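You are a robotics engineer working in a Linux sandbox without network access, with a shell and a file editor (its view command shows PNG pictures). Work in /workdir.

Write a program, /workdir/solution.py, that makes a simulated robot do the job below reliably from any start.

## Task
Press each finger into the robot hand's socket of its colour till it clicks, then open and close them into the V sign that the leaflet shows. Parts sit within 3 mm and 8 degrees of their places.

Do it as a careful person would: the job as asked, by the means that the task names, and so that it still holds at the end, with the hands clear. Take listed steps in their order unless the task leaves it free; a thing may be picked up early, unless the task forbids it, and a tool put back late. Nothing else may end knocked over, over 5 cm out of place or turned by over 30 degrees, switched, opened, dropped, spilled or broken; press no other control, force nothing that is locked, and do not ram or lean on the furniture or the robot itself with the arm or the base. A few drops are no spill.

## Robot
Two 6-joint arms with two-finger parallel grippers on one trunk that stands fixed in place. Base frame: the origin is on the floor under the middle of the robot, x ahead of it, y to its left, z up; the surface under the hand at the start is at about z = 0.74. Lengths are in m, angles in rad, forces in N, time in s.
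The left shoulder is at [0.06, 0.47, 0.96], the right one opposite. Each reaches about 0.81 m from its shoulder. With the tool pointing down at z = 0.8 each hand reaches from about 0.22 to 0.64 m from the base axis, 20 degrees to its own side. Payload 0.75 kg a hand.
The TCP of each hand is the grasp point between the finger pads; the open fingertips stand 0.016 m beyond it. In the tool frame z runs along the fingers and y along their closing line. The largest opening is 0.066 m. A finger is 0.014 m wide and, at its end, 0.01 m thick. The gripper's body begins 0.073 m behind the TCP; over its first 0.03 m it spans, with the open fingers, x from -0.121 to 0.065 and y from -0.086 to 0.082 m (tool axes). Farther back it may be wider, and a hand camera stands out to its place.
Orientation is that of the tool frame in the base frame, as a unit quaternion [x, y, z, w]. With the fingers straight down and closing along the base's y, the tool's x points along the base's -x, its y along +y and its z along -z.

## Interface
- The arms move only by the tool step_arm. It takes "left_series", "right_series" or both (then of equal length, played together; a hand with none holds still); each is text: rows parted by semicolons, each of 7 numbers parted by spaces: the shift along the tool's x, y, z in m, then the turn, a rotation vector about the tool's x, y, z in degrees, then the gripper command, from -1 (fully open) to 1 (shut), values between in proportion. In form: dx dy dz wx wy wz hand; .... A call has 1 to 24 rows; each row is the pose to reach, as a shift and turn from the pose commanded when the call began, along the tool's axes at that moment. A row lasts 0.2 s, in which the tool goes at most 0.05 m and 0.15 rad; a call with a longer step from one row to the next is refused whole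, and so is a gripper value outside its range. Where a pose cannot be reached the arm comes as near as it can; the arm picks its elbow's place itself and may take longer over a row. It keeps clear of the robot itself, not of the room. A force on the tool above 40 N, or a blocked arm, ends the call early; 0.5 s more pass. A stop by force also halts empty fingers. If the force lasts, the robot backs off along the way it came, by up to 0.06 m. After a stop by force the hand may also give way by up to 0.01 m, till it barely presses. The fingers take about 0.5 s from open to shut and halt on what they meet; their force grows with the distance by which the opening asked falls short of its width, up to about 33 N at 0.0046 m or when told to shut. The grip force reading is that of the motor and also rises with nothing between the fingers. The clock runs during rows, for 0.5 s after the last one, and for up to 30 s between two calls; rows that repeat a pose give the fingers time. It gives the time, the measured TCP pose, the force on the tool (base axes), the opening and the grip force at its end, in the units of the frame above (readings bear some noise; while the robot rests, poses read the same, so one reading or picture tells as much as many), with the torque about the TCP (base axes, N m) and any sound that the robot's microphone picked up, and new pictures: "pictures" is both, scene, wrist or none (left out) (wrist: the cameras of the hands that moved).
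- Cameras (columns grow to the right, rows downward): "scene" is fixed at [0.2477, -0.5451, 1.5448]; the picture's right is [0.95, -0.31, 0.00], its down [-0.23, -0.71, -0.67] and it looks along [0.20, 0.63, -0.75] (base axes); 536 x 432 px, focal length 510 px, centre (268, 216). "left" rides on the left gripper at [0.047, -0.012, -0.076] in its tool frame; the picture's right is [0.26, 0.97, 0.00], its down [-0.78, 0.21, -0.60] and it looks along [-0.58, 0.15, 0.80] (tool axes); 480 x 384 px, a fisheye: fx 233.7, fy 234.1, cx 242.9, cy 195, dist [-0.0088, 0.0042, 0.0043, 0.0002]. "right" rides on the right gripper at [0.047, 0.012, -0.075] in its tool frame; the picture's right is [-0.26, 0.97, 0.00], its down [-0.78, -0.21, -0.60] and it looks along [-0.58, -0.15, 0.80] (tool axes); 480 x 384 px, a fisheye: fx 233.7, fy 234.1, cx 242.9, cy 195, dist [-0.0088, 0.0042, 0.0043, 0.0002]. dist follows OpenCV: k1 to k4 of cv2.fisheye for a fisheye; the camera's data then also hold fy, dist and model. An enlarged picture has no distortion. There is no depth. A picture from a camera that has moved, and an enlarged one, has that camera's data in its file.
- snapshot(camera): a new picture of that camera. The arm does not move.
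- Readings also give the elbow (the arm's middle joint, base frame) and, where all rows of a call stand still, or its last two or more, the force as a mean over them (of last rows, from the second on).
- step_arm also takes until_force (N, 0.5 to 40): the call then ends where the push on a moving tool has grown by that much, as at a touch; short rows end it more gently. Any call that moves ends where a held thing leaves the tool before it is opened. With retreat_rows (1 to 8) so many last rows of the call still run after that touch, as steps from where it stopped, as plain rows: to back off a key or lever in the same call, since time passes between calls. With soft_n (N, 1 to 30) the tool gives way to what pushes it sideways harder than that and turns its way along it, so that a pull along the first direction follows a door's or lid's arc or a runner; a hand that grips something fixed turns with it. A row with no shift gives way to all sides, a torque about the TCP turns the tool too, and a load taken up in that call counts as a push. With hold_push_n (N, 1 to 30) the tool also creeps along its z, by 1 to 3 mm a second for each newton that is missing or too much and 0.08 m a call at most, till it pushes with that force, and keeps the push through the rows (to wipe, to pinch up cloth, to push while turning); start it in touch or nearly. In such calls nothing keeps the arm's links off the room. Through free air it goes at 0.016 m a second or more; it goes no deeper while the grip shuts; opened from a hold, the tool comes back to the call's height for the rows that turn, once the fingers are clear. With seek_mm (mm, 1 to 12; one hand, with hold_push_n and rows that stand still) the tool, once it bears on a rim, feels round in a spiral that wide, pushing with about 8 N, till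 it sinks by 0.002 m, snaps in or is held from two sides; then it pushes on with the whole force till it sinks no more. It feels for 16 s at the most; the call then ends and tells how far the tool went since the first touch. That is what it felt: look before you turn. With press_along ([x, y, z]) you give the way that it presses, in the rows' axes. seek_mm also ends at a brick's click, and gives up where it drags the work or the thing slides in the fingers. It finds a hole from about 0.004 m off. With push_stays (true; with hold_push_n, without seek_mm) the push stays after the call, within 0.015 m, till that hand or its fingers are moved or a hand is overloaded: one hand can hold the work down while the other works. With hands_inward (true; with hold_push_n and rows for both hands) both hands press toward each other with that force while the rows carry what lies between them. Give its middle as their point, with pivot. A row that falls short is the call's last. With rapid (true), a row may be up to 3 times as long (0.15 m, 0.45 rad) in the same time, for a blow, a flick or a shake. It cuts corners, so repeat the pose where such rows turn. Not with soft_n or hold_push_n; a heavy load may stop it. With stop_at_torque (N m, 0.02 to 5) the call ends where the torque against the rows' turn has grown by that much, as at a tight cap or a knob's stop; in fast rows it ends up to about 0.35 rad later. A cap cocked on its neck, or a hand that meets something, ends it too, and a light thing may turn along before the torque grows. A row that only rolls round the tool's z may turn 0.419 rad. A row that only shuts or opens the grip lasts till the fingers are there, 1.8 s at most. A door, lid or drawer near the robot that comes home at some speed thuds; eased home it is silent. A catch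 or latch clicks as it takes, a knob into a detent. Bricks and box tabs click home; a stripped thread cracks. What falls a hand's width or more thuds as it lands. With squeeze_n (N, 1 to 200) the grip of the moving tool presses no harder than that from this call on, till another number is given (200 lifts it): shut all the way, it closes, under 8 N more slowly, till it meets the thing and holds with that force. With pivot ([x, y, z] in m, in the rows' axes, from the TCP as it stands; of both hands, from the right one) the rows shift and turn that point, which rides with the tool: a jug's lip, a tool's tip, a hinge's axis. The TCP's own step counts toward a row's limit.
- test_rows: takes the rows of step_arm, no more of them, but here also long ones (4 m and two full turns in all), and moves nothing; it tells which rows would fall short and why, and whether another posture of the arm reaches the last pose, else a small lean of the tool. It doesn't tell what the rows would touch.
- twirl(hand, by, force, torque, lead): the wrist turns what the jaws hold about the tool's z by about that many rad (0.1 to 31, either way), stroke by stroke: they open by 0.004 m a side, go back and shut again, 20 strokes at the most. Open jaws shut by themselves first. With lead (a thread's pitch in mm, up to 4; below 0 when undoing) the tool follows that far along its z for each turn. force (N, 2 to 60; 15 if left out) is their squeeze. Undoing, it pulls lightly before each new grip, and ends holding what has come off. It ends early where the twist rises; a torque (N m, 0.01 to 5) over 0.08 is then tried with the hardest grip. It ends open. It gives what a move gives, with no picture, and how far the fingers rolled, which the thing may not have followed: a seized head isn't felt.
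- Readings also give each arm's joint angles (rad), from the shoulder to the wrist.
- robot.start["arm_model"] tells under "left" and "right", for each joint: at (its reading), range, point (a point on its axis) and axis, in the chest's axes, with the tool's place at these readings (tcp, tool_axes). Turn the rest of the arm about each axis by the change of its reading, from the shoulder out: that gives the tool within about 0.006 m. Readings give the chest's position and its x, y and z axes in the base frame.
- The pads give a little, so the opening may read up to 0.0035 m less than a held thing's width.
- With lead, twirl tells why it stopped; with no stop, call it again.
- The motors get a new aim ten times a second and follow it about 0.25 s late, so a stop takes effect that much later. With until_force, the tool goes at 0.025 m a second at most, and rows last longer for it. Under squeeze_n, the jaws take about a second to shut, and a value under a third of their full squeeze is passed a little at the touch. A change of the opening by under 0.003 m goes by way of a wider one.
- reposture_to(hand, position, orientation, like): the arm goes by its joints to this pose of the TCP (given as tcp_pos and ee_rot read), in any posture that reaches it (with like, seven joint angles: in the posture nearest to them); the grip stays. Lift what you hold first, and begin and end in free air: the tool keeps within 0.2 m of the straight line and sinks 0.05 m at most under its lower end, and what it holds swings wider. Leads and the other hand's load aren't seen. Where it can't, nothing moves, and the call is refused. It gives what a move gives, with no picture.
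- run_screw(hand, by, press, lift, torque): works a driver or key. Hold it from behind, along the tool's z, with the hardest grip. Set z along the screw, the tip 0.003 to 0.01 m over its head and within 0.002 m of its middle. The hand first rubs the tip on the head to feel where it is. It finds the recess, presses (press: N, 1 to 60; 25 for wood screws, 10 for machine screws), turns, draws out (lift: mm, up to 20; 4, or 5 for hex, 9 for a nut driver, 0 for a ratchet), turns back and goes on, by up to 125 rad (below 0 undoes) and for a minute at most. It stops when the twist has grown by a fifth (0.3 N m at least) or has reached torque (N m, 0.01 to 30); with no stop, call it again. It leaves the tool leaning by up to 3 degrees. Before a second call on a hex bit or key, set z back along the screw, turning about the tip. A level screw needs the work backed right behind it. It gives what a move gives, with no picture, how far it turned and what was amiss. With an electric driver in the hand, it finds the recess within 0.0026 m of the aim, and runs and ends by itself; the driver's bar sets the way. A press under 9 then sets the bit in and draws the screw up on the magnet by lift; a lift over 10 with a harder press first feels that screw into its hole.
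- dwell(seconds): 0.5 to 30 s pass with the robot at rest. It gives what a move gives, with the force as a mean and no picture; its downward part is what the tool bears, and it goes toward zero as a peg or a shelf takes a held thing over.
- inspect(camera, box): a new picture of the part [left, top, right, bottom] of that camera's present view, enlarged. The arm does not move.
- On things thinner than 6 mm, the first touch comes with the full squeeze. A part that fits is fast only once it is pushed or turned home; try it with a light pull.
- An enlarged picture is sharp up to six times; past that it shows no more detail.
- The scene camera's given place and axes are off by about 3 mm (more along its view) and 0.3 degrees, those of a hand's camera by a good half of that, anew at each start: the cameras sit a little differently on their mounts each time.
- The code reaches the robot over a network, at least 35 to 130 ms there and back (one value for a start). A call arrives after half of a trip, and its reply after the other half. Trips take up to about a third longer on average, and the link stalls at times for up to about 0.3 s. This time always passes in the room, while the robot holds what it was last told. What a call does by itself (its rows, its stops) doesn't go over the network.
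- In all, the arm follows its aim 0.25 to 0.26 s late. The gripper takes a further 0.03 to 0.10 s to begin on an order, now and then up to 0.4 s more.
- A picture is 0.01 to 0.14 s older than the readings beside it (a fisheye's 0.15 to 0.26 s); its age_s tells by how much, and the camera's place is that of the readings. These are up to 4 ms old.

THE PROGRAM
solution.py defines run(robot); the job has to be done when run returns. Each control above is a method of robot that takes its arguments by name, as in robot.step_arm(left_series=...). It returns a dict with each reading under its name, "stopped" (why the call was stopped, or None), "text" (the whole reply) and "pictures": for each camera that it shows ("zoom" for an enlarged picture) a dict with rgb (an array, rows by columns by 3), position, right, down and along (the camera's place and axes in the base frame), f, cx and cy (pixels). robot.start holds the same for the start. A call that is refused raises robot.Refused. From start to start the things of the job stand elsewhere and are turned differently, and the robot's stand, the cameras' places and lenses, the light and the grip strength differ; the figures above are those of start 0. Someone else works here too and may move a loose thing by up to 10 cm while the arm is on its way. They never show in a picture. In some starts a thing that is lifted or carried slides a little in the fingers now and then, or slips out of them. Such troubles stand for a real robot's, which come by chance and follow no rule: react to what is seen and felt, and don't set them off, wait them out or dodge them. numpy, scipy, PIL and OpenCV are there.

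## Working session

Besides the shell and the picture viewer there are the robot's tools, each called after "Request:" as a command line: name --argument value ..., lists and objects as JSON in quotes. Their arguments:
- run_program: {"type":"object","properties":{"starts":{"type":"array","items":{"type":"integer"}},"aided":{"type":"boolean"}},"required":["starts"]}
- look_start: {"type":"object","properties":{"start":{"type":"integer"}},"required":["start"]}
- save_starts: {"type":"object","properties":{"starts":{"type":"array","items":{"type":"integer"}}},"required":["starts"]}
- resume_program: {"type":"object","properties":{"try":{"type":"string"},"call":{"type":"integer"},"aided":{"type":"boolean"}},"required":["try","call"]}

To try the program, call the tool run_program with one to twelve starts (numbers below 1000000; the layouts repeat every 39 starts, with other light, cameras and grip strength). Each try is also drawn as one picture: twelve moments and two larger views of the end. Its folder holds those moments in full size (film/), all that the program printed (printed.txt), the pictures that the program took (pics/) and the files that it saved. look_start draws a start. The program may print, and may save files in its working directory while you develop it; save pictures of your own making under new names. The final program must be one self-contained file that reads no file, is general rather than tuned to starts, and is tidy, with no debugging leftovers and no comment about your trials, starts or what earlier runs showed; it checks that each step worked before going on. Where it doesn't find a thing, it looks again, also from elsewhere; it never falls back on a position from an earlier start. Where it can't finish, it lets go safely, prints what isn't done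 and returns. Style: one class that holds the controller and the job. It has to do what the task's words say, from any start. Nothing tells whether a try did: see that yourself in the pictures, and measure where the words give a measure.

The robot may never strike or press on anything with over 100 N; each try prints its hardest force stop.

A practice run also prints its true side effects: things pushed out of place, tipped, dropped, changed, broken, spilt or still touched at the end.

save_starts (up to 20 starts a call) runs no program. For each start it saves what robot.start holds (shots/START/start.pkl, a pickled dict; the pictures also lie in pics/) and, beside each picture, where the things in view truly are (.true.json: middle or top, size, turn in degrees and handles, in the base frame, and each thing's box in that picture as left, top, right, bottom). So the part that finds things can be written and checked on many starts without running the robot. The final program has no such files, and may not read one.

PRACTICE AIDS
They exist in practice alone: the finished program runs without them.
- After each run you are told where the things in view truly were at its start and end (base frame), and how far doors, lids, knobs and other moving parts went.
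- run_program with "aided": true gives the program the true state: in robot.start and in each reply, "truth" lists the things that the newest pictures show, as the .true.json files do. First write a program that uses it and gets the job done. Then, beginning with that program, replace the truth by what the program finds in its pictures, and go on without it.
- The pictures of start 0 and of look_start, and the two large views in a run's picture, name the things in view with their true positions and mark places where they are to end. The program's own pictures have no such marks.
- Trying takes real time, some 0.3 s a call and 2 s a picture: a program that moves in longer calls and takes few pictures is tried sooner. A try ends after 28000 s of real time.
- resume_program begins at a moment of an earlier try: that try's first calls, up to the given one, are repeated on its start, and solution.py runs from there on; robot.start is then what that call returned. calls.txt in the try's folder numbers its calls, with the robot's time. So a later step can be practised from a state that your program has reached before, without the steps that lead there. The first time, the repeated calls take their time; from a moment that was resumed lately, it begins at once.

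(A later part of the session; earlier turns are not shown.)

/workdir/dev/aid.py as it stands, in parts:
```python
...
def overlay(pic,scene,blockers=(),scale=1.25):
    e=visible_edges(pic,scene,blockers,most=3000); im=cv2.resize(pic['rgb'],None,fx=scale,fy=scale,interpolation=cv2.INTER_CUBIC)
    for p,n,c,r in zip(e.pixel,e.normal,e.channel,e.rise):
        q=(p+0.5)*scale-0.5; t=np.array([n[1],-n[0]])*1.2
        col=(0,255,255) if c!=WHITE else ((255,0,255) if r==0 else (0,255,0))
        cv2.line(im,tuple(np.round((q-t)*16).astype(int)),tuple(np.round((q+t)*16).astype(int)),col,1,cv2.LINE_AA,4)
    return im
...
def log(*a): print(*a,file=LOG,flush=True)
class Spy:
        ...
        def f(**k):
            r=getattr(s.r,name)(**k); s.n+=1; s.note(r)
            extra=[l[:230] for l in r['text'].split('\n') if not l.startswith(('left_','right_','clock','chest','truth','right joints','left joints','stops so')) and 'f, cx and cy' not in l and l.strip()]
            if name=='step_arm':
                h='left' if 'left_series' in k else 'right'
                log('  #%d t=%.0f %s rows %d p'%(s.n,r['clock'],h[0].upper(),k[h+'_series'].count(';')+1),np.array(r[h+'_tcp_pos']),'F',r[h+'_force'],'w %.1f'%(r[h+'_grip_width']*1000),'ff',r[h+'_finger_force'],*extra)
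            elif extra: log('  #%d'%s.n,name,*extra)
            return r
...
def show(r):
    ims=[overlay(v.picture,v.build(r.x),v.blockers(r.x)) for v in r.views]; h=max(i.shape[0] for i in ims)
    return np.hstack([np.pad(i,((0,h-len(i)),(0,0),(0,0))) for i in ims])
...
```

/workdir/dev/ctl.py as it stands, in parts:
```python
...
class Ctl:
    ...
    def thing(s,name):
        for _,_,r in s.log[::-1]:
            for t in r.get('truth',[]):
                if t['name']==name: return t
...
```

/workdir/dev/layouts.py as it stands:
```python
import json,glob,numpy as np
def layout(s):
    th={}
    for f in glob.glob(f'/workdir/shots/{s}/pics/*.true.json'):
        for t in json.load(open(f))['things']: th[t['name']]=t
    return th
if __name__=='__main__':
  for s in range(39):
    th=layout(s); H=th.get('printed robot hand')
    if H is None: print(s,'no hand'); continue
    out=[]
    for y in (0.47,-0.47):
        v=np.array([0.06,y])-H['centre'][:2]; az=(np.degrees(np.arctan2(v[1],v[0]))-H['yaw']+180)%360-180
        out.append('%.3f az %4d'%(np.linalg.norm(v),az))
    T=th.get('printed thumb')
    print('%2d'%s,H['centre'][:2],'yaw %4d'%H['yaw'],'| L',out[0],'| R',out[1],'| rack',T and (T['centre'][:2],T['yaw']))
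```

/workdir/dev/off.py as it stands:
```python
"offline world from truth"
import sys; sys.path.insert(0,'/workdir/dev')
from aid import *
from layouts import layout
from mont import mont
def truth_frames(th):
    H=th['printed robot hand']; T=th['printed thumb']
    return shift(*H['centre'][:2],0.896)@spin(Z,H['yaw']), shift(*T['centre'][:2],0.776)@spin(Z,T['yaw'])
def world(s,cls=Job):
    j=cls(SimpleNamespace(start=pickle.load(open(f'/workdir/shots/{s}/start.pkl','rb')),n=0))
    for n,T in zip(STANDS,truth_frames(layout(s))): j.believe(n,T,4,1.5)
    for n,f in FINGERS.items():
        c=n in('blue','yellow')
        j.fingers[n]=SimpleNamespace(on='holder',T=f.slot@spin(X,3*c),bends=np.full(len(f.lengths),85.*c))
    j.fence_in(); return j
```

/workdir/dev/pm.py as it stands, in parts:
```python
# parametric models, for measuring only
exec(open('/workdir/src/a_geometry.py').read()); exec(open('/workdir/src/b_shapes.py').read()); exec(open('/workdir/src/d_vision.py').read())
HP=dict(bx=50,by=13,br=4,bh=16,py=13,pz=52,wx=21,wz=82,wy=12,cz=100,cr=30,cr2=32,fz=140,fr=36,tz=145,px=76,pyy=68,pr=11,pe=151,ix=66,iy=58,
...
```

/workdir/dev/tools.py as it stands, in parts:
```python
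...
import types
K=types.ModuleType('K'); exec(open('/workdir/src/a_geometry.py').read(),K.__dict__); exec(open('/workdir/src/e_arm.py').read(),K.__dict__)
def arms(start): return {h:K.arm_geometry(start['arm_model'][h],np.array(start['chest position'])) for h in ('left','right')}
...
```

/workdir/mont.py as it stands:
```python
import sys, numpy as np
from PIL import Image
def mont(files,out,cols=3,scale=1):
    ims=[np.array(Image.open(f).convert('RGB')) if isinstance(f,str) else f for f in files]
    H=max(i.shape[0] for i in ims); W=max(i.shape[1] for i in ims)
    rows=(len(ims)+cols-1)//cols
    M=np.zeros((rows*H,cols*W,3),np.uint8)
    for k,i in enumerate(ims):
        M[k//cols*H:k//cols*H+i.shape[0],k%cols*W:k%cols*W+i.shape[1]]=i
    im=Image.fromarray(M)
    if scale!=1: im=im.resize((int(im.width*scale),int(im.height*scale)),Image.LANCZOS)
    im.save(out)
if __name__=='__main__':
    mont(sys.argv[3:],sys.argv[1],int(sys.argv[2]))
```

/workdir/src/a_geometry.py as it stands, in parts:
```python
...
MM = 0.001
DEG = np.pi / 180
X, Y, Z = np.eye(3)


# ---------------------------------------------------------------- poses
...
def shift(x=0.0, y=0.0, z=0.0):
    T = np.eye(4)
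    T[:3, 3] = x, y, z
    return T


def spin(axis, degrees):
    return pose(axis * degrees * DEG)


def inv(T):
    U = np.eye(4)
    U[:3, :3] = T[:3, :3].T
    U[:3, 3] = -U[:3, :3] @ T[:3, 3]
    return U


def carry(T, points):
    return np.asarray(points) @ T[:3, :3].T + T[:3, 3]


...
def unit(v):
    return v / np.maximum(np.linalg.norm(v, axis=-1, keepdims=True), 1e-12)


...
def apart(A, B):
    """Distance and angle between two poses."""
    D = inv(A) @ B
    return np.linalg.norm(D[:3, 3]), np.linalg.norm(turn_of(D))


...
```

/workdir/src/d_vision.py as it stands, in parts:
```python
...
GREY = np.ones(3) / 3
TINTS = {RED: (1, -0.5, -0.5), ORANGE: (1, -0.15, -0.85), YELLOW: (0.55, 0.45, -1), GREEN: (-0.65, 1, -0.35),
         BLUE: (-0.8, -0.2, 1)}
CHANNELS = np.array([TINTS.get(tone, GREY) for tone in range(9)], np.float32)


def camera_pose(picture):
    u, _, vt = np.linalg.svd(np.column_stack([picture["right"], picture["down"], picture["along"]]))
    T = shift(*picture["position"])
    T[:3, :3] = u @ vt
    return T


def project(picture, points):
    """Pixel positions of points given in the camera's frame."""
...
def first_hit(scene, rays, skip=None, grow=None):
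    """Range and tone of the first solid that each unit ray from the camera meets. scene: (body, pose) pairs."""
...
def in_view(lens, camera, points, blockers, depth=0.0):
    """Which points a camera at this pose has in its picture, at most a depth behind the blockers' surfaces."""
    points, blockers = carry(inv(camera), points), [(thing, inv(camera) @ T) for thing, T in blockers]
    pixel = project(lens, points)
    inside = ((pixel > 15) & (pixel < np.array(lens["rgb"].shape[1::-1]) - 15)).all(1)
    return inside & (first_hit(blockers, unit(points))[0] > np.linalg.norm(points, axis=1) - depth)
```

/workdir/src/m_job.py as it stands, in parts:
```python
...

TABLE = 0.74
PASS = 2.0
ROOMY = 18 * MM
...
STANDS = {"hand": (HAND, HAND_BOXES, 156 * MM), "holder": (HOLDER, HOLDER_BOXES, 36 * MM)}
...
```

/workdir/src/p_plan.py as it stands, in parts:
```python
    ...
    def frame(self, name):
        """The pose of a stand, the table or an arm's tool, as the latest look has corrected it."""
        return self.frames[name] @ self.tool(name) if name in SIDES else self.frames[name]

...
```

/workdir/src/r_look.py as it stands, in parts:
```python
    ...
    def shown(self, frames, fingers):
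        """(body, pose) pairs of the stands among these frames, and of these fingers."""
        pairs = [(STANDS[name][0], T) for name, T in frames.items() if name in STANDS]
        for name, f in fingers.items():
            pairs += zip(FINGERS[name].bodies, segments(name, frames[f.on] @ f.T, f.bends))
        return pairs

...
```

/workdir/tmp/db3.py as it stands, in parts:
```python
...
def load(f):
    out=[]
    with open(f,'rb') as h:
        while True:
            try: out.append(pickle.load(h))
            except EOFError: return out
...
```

View /workdir/tmp/sc1.png

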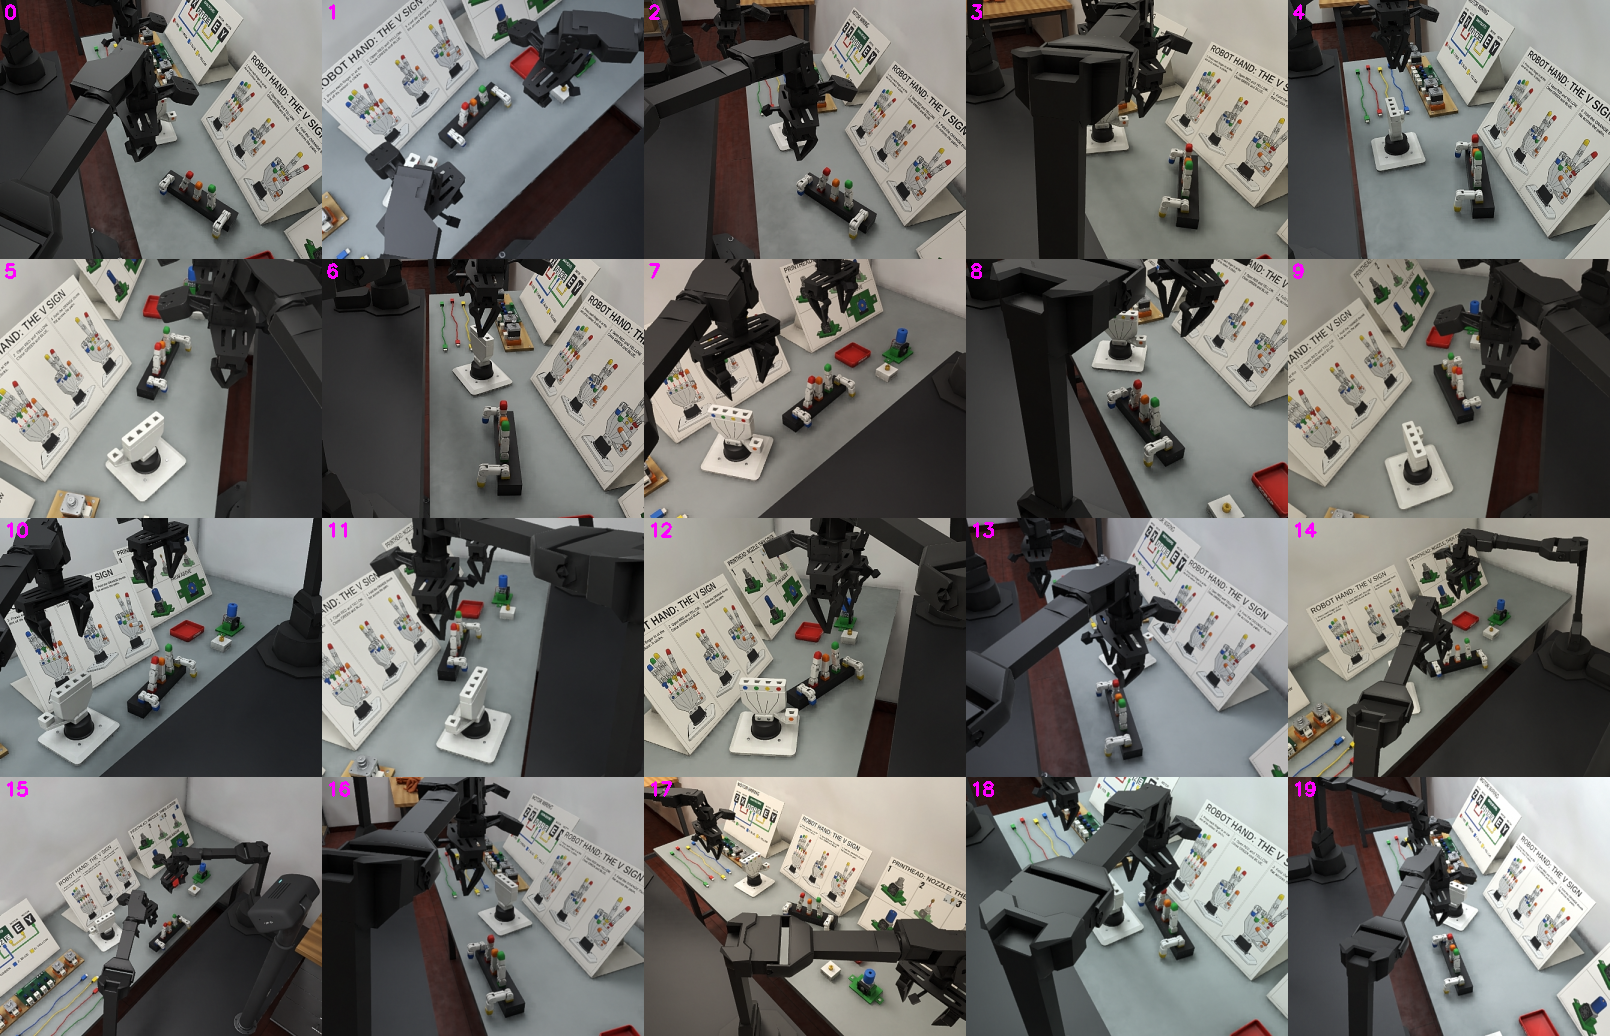

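View /workdir/tmp/wr1.png

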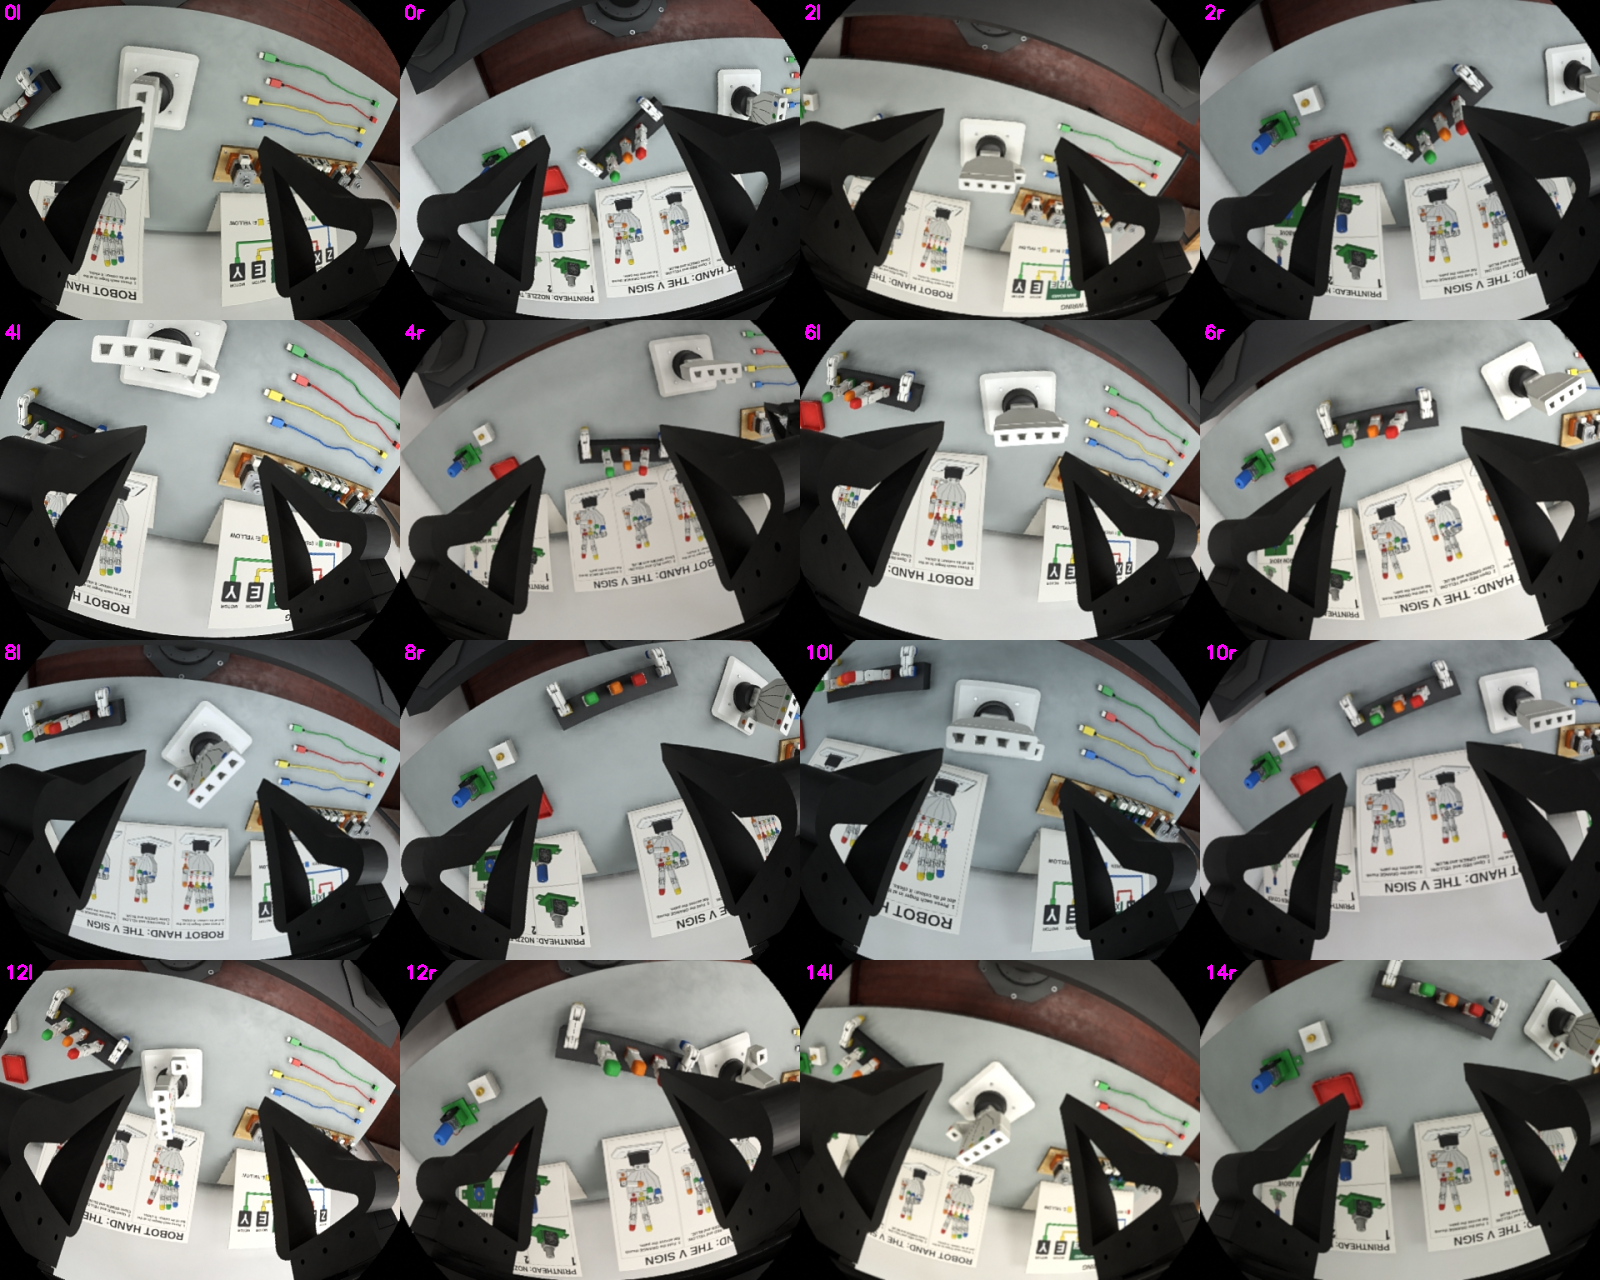

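```bash
cd /workdir; cat >> src/d_vision.py <<'E'


def sweep(picture, camera, things, places, count):
    """The likeliest poses of (body, pose) pairs near these places, by how well their colours correlate with a picture's."""
    chance, view = np.random.default_rng(0), inv(camera)
    colours = cv2.GaussianBlur(picture["rgb"].astype(np.float32), (0, 0), 1.5) @ COLOUR_AXES
    colours = np.pad(colours - np.median(colours, (0, 1)), [(1, 1), (1, 1), (0, 0)])
    cloud = np.vstack([carry(T, thing.point) for thing, T in things])
    cloud = chance.choice(cloud, 500) + chance.normal(0, 7 * MM, (500, 3))
    slides = np.array(list(itertools.product(np.arange(-48, 49, 8), np.arange(-48, 49, 8), [0]))) * MM
    trials = []
    for place in places:
        rays = unit(carry(view @ place, cloud))
        reach, tone = first_hit([(thing, view @ place @ T) for thing, T in things], rays)
        reach = np.where(np.isfinite(reach), reach, (camera[2, 3] - TABLE) / np.maximum(-rays @ camera[2, :3], 0.1))
        pixels = project(picture, (rays * reach[:, None] + (slides @ camera[:3, :3])[:, None]).astype(np.float32))
        u, v = np.clip(pixels + 1.5, 0, np.array(colours.shape[1::-1]) - 1).astype(int).transpose(2, 0, 1)
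        seen, drawn = [unit((c - c.mean(-2, keepdims=True)).reshape(-1, c.shape[-2] * 3)) for c in (colours[v, u], PAINTS[tone] @ COLOUR_AXES)]
        match = seen @ drawn[0]
        trials.append((match.max(), shift(*slides[match.argmax()]) @ place))
    found = []
    for _, T in sorted(trials, key=lambda trial: -trial[0]):
        if len(found) < count and all(np.any(np.array(apart(T, other)) > (0.04, 0.4)) for other in found):
            found.append(T)
    return found
E
python3 - <<'E'
import re
p='/workdir/src/d_vision.py'; s=open(p).read()
s=s.replace('''CHANNELS = np.array([TINTS.get(tone, GREY) for tone in range(9)], np.float32)
''','''CHANNELS = np.array([TINTS.get(tone, GREY) for tone in range(9)], np.float32)
PAINTS = np.array([(205, 205, 205), (35, 35, 35), (90, 90, 90), (180, 30, 30), (215, 110, 25), (190, 160, 30), (35, 140, 55),
                   (30, 75, 170), (150, 150, 150)])
COLOUR_AXES = np.array([GREY, (1, -1, 0), (0.5, 0.5, -1)], np.float32).T
''')
open(p,'w').write(s)
p='/workdir/src/a_geometry.py'; s=open(p).read()
s=s.replace("X, Y, Z = np.eye(3)\n","X, Y, Z = np.eye(3)\nTABLE = 0.74\n"); open(p,'w').write(s)
p='/workdir/src/m_job.py'; s=open(p).read()
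s=s.replace("TABLE = 0.74\n",""); open(p,'w').write(s)
E
cat > tmp/s1.py <<'E'
import sys; sys.path.insert(0,'/workdir/dev')
from off import *
ims=[]
for s in eval(sys.argv[1]):
    j=world(s); out=[]
    for side,name in(('left','hand'),('right','holder')):
        true=j.frames[name].copy(); t=time.time()
        pic={**j.lenses[side],'eye':side}; cam=j.frame(side)@j.mounts[side]
        things=j.shown({name:np.eye(4)},{n:f for n,f in j.fingers.items() if f.on==name})
        places=[shift(x,y,TABLE+STANDS[name][2])@spin(Z,yaw) for x in np.arange(0.28,0.62,0.1) for y in np.arange(-0.3,0.31,0.1) for yaw in range(0,360,15)]
        C=sweep(pic,cam,things,places,4); t1=time.time()-t; R=[]
        for T in C:
            j.frames[name]=T; R.append(j.match([pic],T[:3,3]-[0,0,0.05*(name=='hand')],{name:(4,10)},True))
        j.frames[name]=true
        k=int(np.argmax([r.score for r in R]))
        out.append(' '.join('%s%3.0f/%3.0f s%.2f %4.1f'%('*' if i==k else ' ',np.linalg.norm((r.frames[name]-true)[:2,3])*1000,np.degrees(apart(r.frames[name],true)[1]),r.share,r.score) for i,r in enumerate(R))+' %.0f+%.0fs'%(t1,time.time()-t-t1))
        im=show(R[k]); cv2.putText(im,str(s),(4,18),0,0.6,(255,0,255),2); cv2.imwrite('tmp/s1_%d_%s.jpg'%(s,name),im[...,::-1])
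    print('%2d'%s,' || '.join(out),flush=True)
E
export OMP_NUM_THREADS=1 OPENBLAS_NUM_THREADS=1; (timeout 560 python3 tmp/s1.py 'range(0,10)' > tmp/o1.txt & timeout 560 python3 tmp/s1.py 'range(10,20)' > tmp/o2.txt; wait); cat tmp/o1.txt tmp/o2.txt
```

```text
 0  428/ 35 s0.12  1.2  397/147 s0.08  1.1 *399/ 62 s0.12  1.4  405/132 s0.12  1.4 13+1s || * 18/  3 s0.84 27.7   36/118 s0.14  4.1  190/147 s0.21  6.0  157/ 41 s0.13  3.4 16+3s
 1 *485/ 20 s0.37  3.3  501/ 29 s0.10  1.0  499/ 71 s0.31  3.3  501/ 57 s0.10  0.8 14+1s ||  181/125 s0.06  2.2  277/172 s0.16  5.4  174/ 57 s0.10  3.0 *  6/ 92 s0.23  5.9 16+3s
 2   19/179 s0.60 12.3   38/ 73 s0.31  6.8 * 18/  4 s0.91 20.0   25/ 38 s0.33  7.2 15+2s || *  3/  4 s0.86 30.3   42/ 64 s0.17  4.2   54/121 s0.15  4.7  176/135 s0.11  3.0 23+4s
 3  416/ 43 s0.13  1.8 *434/119 s0.40  3.7  416/ 12 s0.08  1.0  508/177 s0.00  0.0 15+1s || *  3/  2 s0.86 31.7   76/ 99 s0.26  6.0  186/ 67 s0.09  2.3   48/ 56 s0.14  4.9 20+4s
 4 *333/138 s0.42  4.2  342/133 s0.40  3.7  346/ 54 s0.35  3.2  333/105 s0.11  1.4 16+2s || * 16/  2 s0.83 24.8  402/178 s0.10  3.1   17/103 s0.19  5.3  506/  2 s0.14  2.8 28+4s
 5 *  4/  2 s0.91 20.9   10/ 21 s0.35  7.4    4/  2 s0.92 15.1   18/109 s0.19  5.0 21+3s || * 16/  3 s0.87 31.6  363/174 s0.13  3.8   16/ 98 s0.15  5.4   42/ 69 s0.20  6.4 29+6s
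 6 * 14/  5 s0.90 21.7   13/178 s0.56 14.9   23/ 51 s0.23  5.8   20/ 24 s0.36  8.1 22+3s || * 13/  2 s0.80 28.6   50/117 s0.12  4.0   13/ 93 s0.15  5.2    9/ 64 s0.14  4.2 33+5s
 7 * 10/  2 s0.89 25.0  187/177 s0.19  3.7   10/178 s0.84 20.5  205/ 48 s0.32  6.9 22+2s || *  7/  3 s0.86 30.1    9/ 70 s0.12  4.2    6/ 49 s0.14  4.9    6/ 93 s0.16  5.6 30+4s
 8   25/154 s0.36  8.5 *  7/173 s0.76 19.6    3/112 s0.30  6.9   58/148 s0.23  5.4 22+3s || * 18/  4 s0.89 27.4   15/153 s0.19  5.6   16/151 s0.19  6.3   44/ 79 s0.23  6.1 29+8s
 9  584/  8 s0.36  3.3    8/179 s0.79 14.6  591/ 70 s0.08  0.8 *  8/180 s0.78 17.2 27+2s || * 33/  7 s0.84 29.3  208/147 s0.18  5.8  152/ 41 s0.10  3.4   31/ 42 s0.17  5.6 29+5s
10 *  8/  3 s0.85 23.2  423/145 s0.41  3.8   11/143 s0.19  6.2  300/  7 s0.17  3.5 13+2s || * 24/  5 s0.84 28.0   24/  4 s0.84 19.4   24/150 s0.21  6.2   53/ 69 s0.14  3.4 16+3s
11  462/121 s0.09  0.9 *454/140 s0.33  3.3  445/143 s0.07  1.0  586/ 82 s0.00  0.0 14+1s || * 12/  2 s0.87 32.4  203/ 25 s0.10  2.8  157/ 76 s0.24  6.3   10/109 s0.18  6.4 16+4s
12 *525/121 s0.14  1.8  523/ 46 s0.13  1.5  529/ 18 s0.11  1.4  528/ 91 s0.13  1.4 15+2s || * 19/  3 s0.83 30.4   19/ 75 s0.14  5.6  305/ 93 s0.07  1.6   14/102 s0.13  5.0 21+3s
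13 * 11/  3 s0.84 18.1   17/ 63 s0.26  6.8   21/ 87 s0.39  8.6   16/ 94 s0.29  7.1 16+2s || * 11/  5 s0.77 27.4  141/179 s0.16  4.6    8/ 93 s0.18  5.9  251/ 76 s0.10  3.0 20+5s
14   25/180 s0.74 17.7   31/125 s0.30  7.0 * 25/  4 s0.82 22.1   25/179 s0.73 12.5 17+3s || *  5/  3 s0.76 26.3    4/149 s0.21  7.5   29/ 25 s0.16  5.1    3/155 s0.20  6.8 27+5s
15 * 30/  5 s0.90 18.8   35/ 66 s0.38  7.8   33/ 40 s0.40  8.7   33/ 26 s0.43  8.4 22+2s || * 24/  4 s0.86 30.6   23/ 60 s0.14  4.1   56/ 90 s0.22  5.6   24/155 s0.21  7.2 28+7s
16 *232/165 s0.69  6.0  431/149 s0.37  3.4  430/107 s0.13  1.3  503/ 47 s0.16  0.6 24+2s || * 11/  2 s0.81 28.3  370/163 s0.09  2.2  111/150 s0.12  3.8  208/124 s0.08  2.1 33+6s
17 * 17/  3 s0.92 21.4   24/ 69 s0.36  8.3   22/141 s0.30  7.3   35/ 48 s0.23  6.3 22+3s ||   84/ 83 s0.00  0.0  308/112 s0.05  0.5  261/ 68 s0.03  0.4 *173/ 51 s0.18  2.4 27+2s
18 * 38/ 42 s0.18  5.0  265/ 59 s0.24  4.8  351/ 90 s0.21  4.2  345/150 s0.00  0.0 23+2s || * 27/  5 s0.87 24.7   18/112 s0.23  5.6  457/ 51 s0.00  0.0   71/132 s0.24  4.6 29+4s
19  365/175 s0.16  2.0  384/ 81 s0.15  1.9 *247/141 s0.72  6.6  376/111 s0.11  1.7 30+2s || * 15/  3 s0.80 29.6  128/176 s0.16  5.3  140/151 s0.09  2.2   14/121 s0.14  5.1 28+6s
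```

```bash
cd /workdir; python3 - <<'E'
p='/workdir/src/d_vision.py'; s=open(p).read()
i=s.index('def sweep(')
s=s[:i]+'''def sweep(picture, camera, things, places, count):
    """The likeliest poses of (body, pose) pairs near these places: those that best explain what differs from the table."""
    def unlike(a, b):
        return np.minimum(np.abs(a - b).sum(-1), 0.6)

    chance, view = np.random.default_rng(0), inv(camera)
    rgb = cv2.GaussianBlur(picture["rgb"].astype(np.float32), (0, 0), 1.5)
    upper = rgb[:len(rgb) // 2]
    colours = np.pad(rgb / np.median(upper[upper.mean(2) > np.median(upper) * 0.7], 0) @ COLOUR_AXES, [(1, 1), (1, 1), (0, 0)])
    paints = (PAINTS / PAINTS[UNKNOWN] @ COLOUR_AXES).astype(np.float32)
    cloud = chance.choice(np.vstack([carry(T, thing.point) for thing, T in things]), 300) + chance.normal(0, 8 * MM, (300, 3))
    slides = np.array(list(itertools.product(np.arange(-45, 46, 10), np.arange(-45, 46, 10), [0]))) * MM
    trials = []
    for place in places:
        rays = unit(carry(view @ place, cloud))
        reach, tone = first_hit([(thing, view @ place @ T) for thing, T in things], rays)
        reach = np.where(np.isfinite(reach), reach, (camera[2, 3] - TABLE) / np.maximum(-rays @ camera[2, :3], 0.1))
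        pixels = project(picture, rays * reach[:, None] + (slides @ camera[:3, :3])[:, None])
        u, v = np.clip(pixels + 1.5, 0, np.array(colours.shape[1::-1]) - 1).astype(int).transpose(2, 0, 1)
        seen, share = colours[v, u], np.bincount(tone)[tone] ** -0.5
        match = (0.5 * unlike(seen, paints[UNKNOWN]) - unlike(seen, paints[tone])) @ share / share.sum()
        trials.append((match.max(), shift(*slides[match.argmax()]) @ place))
    found = []
    for _, T in sorted(trials, key=lambda trial: -trial[0]):
        if len(found) < count and all(np.any(np.array(apart(T, other)) > (0.04, 0.4)) for other in found):
            found.append(T)
    return found
'''
open(p,'w').write(s)
E
cat > tmp/s1.py <<'E'
import sys; sys.path.insert(0,'/workdir/dev')
from off import *
ims=[]
for s in eval(sys.argv[1]):
    j=world(s); out=[]
    for side,name in(('left','hand'),('right','holder')):
        true=j.frames[name].copy(); t=time.time()
        pic={**j.lenses[side],'eye':side}; cam=j.frame(side)@j.mounts[side]
        things=j.shown({name:np.eye(4)},{n:f for n,f in j.fingers.items() if f.on==name})
        spots=np.array([(x,y,TABLE+STANDS[name][2]) for x in np.arange(0.28,0.62,0.1) for y in np.arange(-0.3,0.31,0.1)])
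        spots=spots[in_view(pic,cam,spots-[0,0,0.1*(name=='hand')],[])]
        places=[shift(*p)@spin(Z,yaw) for p in spots for yaw in range(0,360,15)]
        C=sweep(pic,cam,things,places,4); t1=time.time()-t; R=[]
        out.append(' '.join('%3.0f/%3.0f'%(np.linalg.norm((T-true)[:2,3])*1000,np.degrees(apart(T,true)[1])) for T in C)+' %.0fs'%t1)
        r=j.match([pic],true[:3,3],{name:(4,10)},True); out[-1]+=' true %.2f %4.1f'%(r.share,r.score)
        im=overlay(pic,[(b,inv(cam)@C[0]@T) for b,T in things],scale=0.8); cv2.putText(im,str(s),(4,18),0,0.6,(255,0,255),2); cv2.imwrite('tmp/s1_%d_%s.jpg'%(s,name),im[...,::-1])
    print('%2d'%s,' || '.join(out),flush=True)
E
export OMP_NUM_THREADS=1 OPENBLAS_NUM_THREADS=1; (timeout 560 python3 tmp/s1.py 'range(0,20)' > tmp/o1.txt & timeout 560 python3 tmp/s1.py 'range(20,39)' > tmp/o2.txt; wait); cat tmp/o1.txt tmp/o2.txt
```

```text
 0 101/138  26/162  27/ 12  41/ 18 7s true 0.90 21.3 ||  17/  4 241/116 152/ 86 225/ 71 14s true 0.84 27.2
 1 285/ 81 285/ 21 275/ 39 282/ 51 8s true 0.92 22.7 || 115/ 99 153/ 69 272/174 125/ 51 12s true 0.87 23.5
 2 487/176 489/154 487/146 487/101 10s true 0.91 19.7 ||   3/  9 100/ 84 178/ 84  80/ 81 10s true 0.86 30.8
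 3  14/177  14/  3 370/ 27 413/168 9s true 0.87 26.8 ||   2/  5 234/140 136/ 70 195/140 13s true 0.86 31.8
 4 456/120 421/ 30 387/ 15 400/150 9s true 0.90 25.8 || 271/ 31  14/  1 249/  1 190/134 15s true 0.83 24.2
 5 225/ 79   8/ 86  28/ 94  11/161 9s true 0.92 21.6 ||  13/  7 239/ 68 295/ 53 224/172 13s true 0.87 31.0
 6  20/174  20/  6  58/ 84  33/ 36 9s true 0.90 21.5 ||  13/  6 324/ 96 329/126 234/126 14s true 0.80 28.6
 7  10/  3  12/117 248/147 396/102 9s true 0.89 24.8 ||  10/  4 269/101 179/116 301/ 71 12s true 0.86 29.7
 8   5/164  15/134  36/ 61   5/ 16 10s true 0.89 25.6 ||  11/  7  69/172 309/ 97 219/112 10s true 0.89 27.0
 9 240/141  44/126 240/171 164/ 39 10s true 0.92 25.1 ||  28/  3 183/ 72 223/147 207/147 15s true 0.84 26.4
10  10/  7  28/ 82  11/172 259/ 82 8s true 0.85 23.6 ||  24/  6 249/111 322/111 428/ 39 12s true 0.84 27.0
11  14/172  24/  8  53/ 97  14/ 22 7s true 0.93 25.2 ||  12/  4 226/176 250/116 314/ 56 15s true 0.87 32.3
12   8/  1 164/ 29  11/179  25/ 44 9s true 0.80 19.4 ||  17/  3 186/132 200/102 271/ 72 13s true 0.83 29.4
13 462/ 93 452/123 377/ 48 415/ 57 10s true 0.86 18.5 || 189/109 240/ 79  12/ 11 240/124 10s true 0.76 27.4
14 177/125 163/140 189/ 10 131/100 10s true 0.82 21.2 ||   2/  1 230/149 306/  1   2/179 7s true 0.76 26.2
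15 293/ 65 364/ 10 334/175 366/155 10s true 0.84 16.6 ||  25/  0 320/105 101/180  97/ 60 12s true 0.86 28.8
16 127/ 43 105/ 32 264/ 88 119/ 73 6s true 0.88 19.2 || 205/117 457/132 434/ 63 248/ 72 13s true 0.81 28.4
17  24/172 187/113  48/173 187/ 38 8s true 0.92 21.4 || 162/ 53 198/112 178/  8 181/ 38 2s true 0.00  0.0
18 334/135 327/105 444/135 334/ 60 10s true 0.85 17.8 ||  16/  9  99/114 165/ 36  67/114 10s true 0.87 25.0
19 155/ 21 129/ 69 180/ 54   3/  9 5s true 0.84 20.4 ||  12/  2 178/107 363/ 58 368/ 43 13s true 0.79 28.7
20  25/  4  46/146  21/131 331/ 11 10s true 0.90 21.1 ||  34/  9 278/ 69 290/ 54 274/ 96 9s true 0.81 23.4
21  55/ 84  55/ 81 190/ 96  81/156 9s true 0.91 22.7 ||   8/  2 159/ 92 253/133 212/167 13s true 0.81 28.5
22 290/138 270/ 42 237/123 281/ 12 10s true 0.84 25.8 || 368/  1 218/134 237/ 74 326/ 16 16s true 0.79 25.7
23 237/142 235/173 335/158 119/157 6s true 0.82 23.9 || 281/ 99 351/ 69 217/114 370/ 39 14s true 0.83 25.6
24 327/114 368/ 69 368/159 333/ 81 8s true 0.90 23.8 ||  29/  6 241/ 66 234/144 240/ 36 9s true 0.82 27.7
25 406/161 413/131 428/154 406/ 19 9s true 0.88 23.3 || 243/113 197/113  12/  8 283/ 53 13s true 0.86 30.8
26  18/170 246/140 268/170  19/ 10 10s true 0.87 22.0 ||  11/  7 157/ 23 297/173 275/ 52 13s true 0.86 30.2
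27 149/ 40 168/155 387/ 40 122/ 65 9s true 0.78 22.3 ||   9/  1 164/104 175/ 74 433/ 31 11s true 0.85 25.0
28  37/178  55/ 32  37/  2  38/148 10s true 0.89 23.6 ||  17/  1 147/ 91 191/ 76 227/ 46 10s true 0.81 26.7
29   9/137  11/178  11/  2  56/167 8s true 0.85 20.6 ||  11/  1 228/ 89 260/134 409/ 16 8s true 0.79 28.2
30  18/154  18/ 11  23/176  18/ 41 9s true 0.85 22.1 || 238/ 78 280/ 93 371/ 72 222/153 15s true 0.80 28.2
31 122/101 125/ 64 122/124 122/ 34 8s true 0.77 20.8 || 206/ 17 229/178 208/148 219/152 1s true 0.00  0.0
32   3/172   3/158  27/ 22  38/ 52 9s true 0.90 22.6 ||  12/ 12 308/ 48 307/117 459/ 33 10s true 0.80 25.9
33  26/  1 182/  1  16/179  26/  1 9s true 0.86 22.1 ||  21/  7 228/142 260/  8 131/ 67 16s true 0.80 27.2
34  15/ 26 143/ 71  15/  4 209/ 41 8s true 0.90 27.0 ||   7/  6 333/144 226/129 326/ 21 13s true 0.85 28.3
35 177/ 50 231/130 248/ 20 231/ 35 9s true 0.93 24.4 ||  24/  3 197/ 93 188/ 63 209/ 33 13s true 0.83 28.4
36   3/  6   3/174  23/ 24 274/  9 9s true 0.90 26.7 || 136/ 87  17/  3 197/ 63 306/ 48 13s true 0.85 27.0
37  51/ 87 307/ 12 104/ 78 352/ 33 7s true 0.84 20.5 || 186/129  15/  6 195/174 158/156 13s true 0.85 24.5
38  55/ 76  43/136  37/ 59  74/ 46 9s true 0.79 13.6 ||  15/  5 326/125 198/ 95 285/ 65 10s true 0.81 28.9
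```

```bash
cd /workdir; python3 - <<'E'
p='/workdir/src/d_vision.py'; s=open(p).read()
i=s.index('def sweep(')
s=s[:i]+'''def tone_map(picture):
    """Each pixel's tone, judged against the table, which fills most of the picture's upper half."""
    rgb = cv2.GaussianBlur(picture["rgb"].astype(np.float32), (0, 0), 0.8)
    upper = rgb[:len(rgb) // 2]
    rgb /= np.median(upper[upper.mean(2) > 0.45 * np.percentile(upper, 90)], 0)
    hsv = cv2.cvtColor(rgb, cv2.COLOR_RGB2HSV)
    tint = np.array([RED, ORANGE, YELLOW, GREEN, BLUE, RED])[np.digitize(hsv[..., 0], (14, 37, 80, 180, 290))]
    plain = np.array([BLACK, UNKNOWN, WHITE])[np.digitize(rgb.mean(2), (0.5, 1.1))]
    return np.where((hsv[..., 1] > 0.45) & (hsv[..., 2] > 0.35), tint, plain)


def sweep(picture, camera, things, places, count):
    """The likeliest poses of (body, pose) pairs near these places: where the picture has all their tones, and table round them."""
    chance, view, tones = np.random.default_rng(0), inv(camera), np.pad(tone_map(picture), 1, constant_values=SHADE)
    cloud = chance.choice(np.vstack([carry(T, thing.point) for thing, T in things]), 400) + chance.normal(0, 8 * MM, (400, 3))
    slides = np.array(list(itertools.product(np.arange(-45, 46, 10), np.arange(-45, 46, 10), [0]))) * MM
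    trials = []
    for place in places:
        rays = unit(carry(view @ place, cloud))
        reach, tone = first_hit([(thing, view @ place @ T) for thing, T in things], rays)
        reach = np.where(np.isfinite(reach), reach, (camera[2, 3] - TABLE) / np.maximum(-rays @ camera[2, :3], 0.1))
        pixels = project(picture, (rays * reach[:, None] + (slides @ camera[:3, :3])[:, None]).astype(np.float32))
        u, v = np.clip(pixels + 1.5, 0, np.array(tones.shape[::-1]) - 1).astype(int).transpose(2, 0, 1)
        member = np.eye(9)[tone]
        weight = member.sum(0) ** 0.3
        match = np.log(0.1 + (tones[v, u] == tone) @ member / (member.sum(0) + 1)) @ weight / weight.sum()
        trials.append((match.max(), shift(*slides[match.argmax()]) @ place))
    found = []
    for _, T in sorted(trials, key=lambda trial: -trial[0]):
        if len(found) < count and all(np.any(np.array(apart(T, other)) > (0.04, 0.4)) for other in found):
            found.append(T)
    return found
'''
a=s.index('PAINTS = '); b=s.index('\n\ndef camera_pose')
s=s[:a]+s[b:]
open(p,'w').write(s)
E
sed -n 1,12p src/d_vision.py; cat > tmp/s2.py <<'E'
import sys; sys.path.insert(0,'/workdir/dev')
from off import *
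P=np.array([(255,255,255),(0,0,0),(90,90,90),(255,0,0),(255,128,0),(255,255,0),(0,200,0),(0,0,255),(130,130,130)],np.uint8)
mont([cv2.resize(P[tone_map(pickle.load(open(f'shots/{s}/start.pkl','rb'))['pictures'][c])],(400,320),interpolation=cv2.INTER_AREA) for s in (0,1,2,4,13,22) for c in SIDES],'tmp/tm.png',4)
E
export OMP_NUM_THREADS=1 OPENBLAS_NUM_THREADS=1; python3 tmp/s2.py; sed -i '/r=j.match/d' tmp/s1.py; (timeout 560 python3 tmp/s1.py 'range(0,20)' > tmp/o1.txt & timeout 560 python3 tmp/s1.py 'range(20,39)' > tmp/o2.txt; wait); cat tmp/o1.txt tmp/o2.txt
```

```text
# ---------------------------------------------------------------- matching shapes to pictures

GREY = np.ones(3) / 3
TINTS = {RED: (1, -0.5, -0.5), ORANGE: (1, -0.15, -0.85), YELLOW: (0.55, 0.45, -1), GREEN: (-0.65, 1, -0.35),
         BLUE: (-0.8, -0.2, 1)}
CHANNELS = np.array([TINTS.get(tone, GREY) for tone in range(9)], np.float32)


def camera_pose(picture):
    u, _, vt = np.linalg.svd(np.column_stack([picture["right"], picture["down"], picture["along"]]))
    T = shift(*picture["position"])
 0  26/162  26/132  27/177  26/ 33 6s ||  24/  4  24/ 26  17/ 34 208/ 86 13s
 1 159/129 147/144  16/129 145/111 7s ||   9/  6  13/ 24  13/114  54/ 81 9s
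 2 181/176 123/ 11 162/ 11 148/169 8s ||   3/  9   8/ 21   3/ 69  22/ 39 8s
 3  22/177  14/  3  58/123  19/ 42 8s ||   2/  5   2/ 35   2/ 25   9/160 11s
 4  52/165  24/ 45  30/ 15  64/150 7s ||  14/  1  14/ 29  14/164  26/ 31 11s
 5  11/176   8/  4   8/146  20/ 79 9s ||  21/  7   9/ 23  49/ 52   9/ 37 12s
 6  20/  6  25/174  28/144  38/114 7s ||  13/  6  35/ 39  49/ 69  40/ 66 12s
 7  10/  3  10/177 206/138 185/ 63 8s ||  10/  4  10/ 26  10/161   8/ 34 11s
 8  12/164  53/149   5/  1 264/149 9s ||  11/  7 365/143  21/ 23  21/157 10s
 9  18/156   9/174  16/111  10/144 8s ||  28/  3  37/ 33  23/ 27  57/ 63 14s
10  10/  7  19/143  43/173  48/ 23 7s ||  14/  6  24/ 24 179/159  24/159 12s
11  24/  8  14/ 22  24/173 290/112 6s ||  16/  4  10/ 26 212/ 64 182/ 34 13s
12  11/179   8/  1 164/ 29 164/151 8s ||  17/  3  21/ 27  17/ 57 255/132 8s
13  22/ 12  22/102  10/138  22/ 78 6s ||  10/ 11  12/ 19 209/146 209/176 9s
14 215/ 40  33/175 186/125  43/145 8s ||   2/  1   2/ 29  12/164  65/ 59 4s
15  44/170  49/100  13/130  44/ 10 7s ||  25/  0  81/165  62/120  25/150 9s
16 115/ 62  13/122   6/ 92 158/ 47 4s ||   7/ 12   6/ 18 204/177 190/147 11s
17  26/172 228/ 68  26/ 22  24/  8 5s || 149/ 37 275/ 67 162/ 67 145/172 2s
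18  35/ 45 272/ 60 184/ 45 273/150 8s ||  16/  9  62/ 54  42/ 84  24/ 66 6s
19   3/  9  22/ 66  79/ 21 145/  6 4s ||  12/  2 155/163   9/ 32   9/ 28 11s
20  25/176  26/  4  16/154  21/131 8s ||  34/  9  34/156  58/144  56/174 7s
21 195/ 36 173/159 196/159  61/ 84 9s ||   8/  2   8/ 32   8/152  62/ 73 12s
22  16/177  16/  3  10/153  10/ 27 8s ||  17/  1  31/ 29 222/106  62/149 12s
23  54/  8  57/173   4/  8  53/157 5s ||  23/  9 248/174  73/ 99 235/141 10s
24  54/ 36   6/  6   8/156  65/ 84 6s ||  15/  9  15/ 21 197/126  44/156 5s
25  34/ 11  16/ 11  27/169  23/161 6s ||   9/  8   9/ 22 168/142   9/173 10s
26   9/170  18/ 10  16/115  18/140 9s ||  11/  7  11/ 23  11/173  17/ 37 10s
27   4/ 10   4/175  25/ 35  12/ 65 10s ||   9/  1   9/ 29   9/ 89   9/ 61 11s
28  37/178  37/  2  38/137  37/ 92 9s ||  17/  1   8/ 89  16/ 29  17/ 31 10s
29   2/163  12/ 17  12/167  12/137 8s ||  11/  1  11/149  11/151  22/ 44 7s
30  18/  4  26/ 41  18/176  18/ 71 6s ||  12/  3  17/ 27   7/177 184/177 10s
31  22/ 41  14/101  14/  4  50/ 11 8s || 246/148 243/178 214/ 73 219/ 43 1s
32   3/172   3/  7   3/158   3/142 9s ||  12/  3  18/ 27 296/123  63/168 9s
33  26/  1  19/ 44  20/119  18/ 74 5s ||  22/  7  21/ 23  45/ 67  22/172 9s
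34   5/  4   5/176   5/ 26  15/154 8s ||   7/  6   7/ 24   7/ 36   7/159 9s
35  94/125  86/140  23/175 179/ 80 7s ||  24/  3  17/168  24/ 27  64/102 9s
36   8/  9   3/174  28/ 39   3/156 6s ||  14/  3  11/ 27  14/ 33  17/162 12s
37   8/ 87  56/ 87   7/117  15/ 93 5s ||  15/  6 253/129  12/ 24  59/ 36 9s
38  55/ 76  25/ 46  64/ 29  66/  1 6s ||  19/  5 189/155  69/175  19/ 25 9s
```

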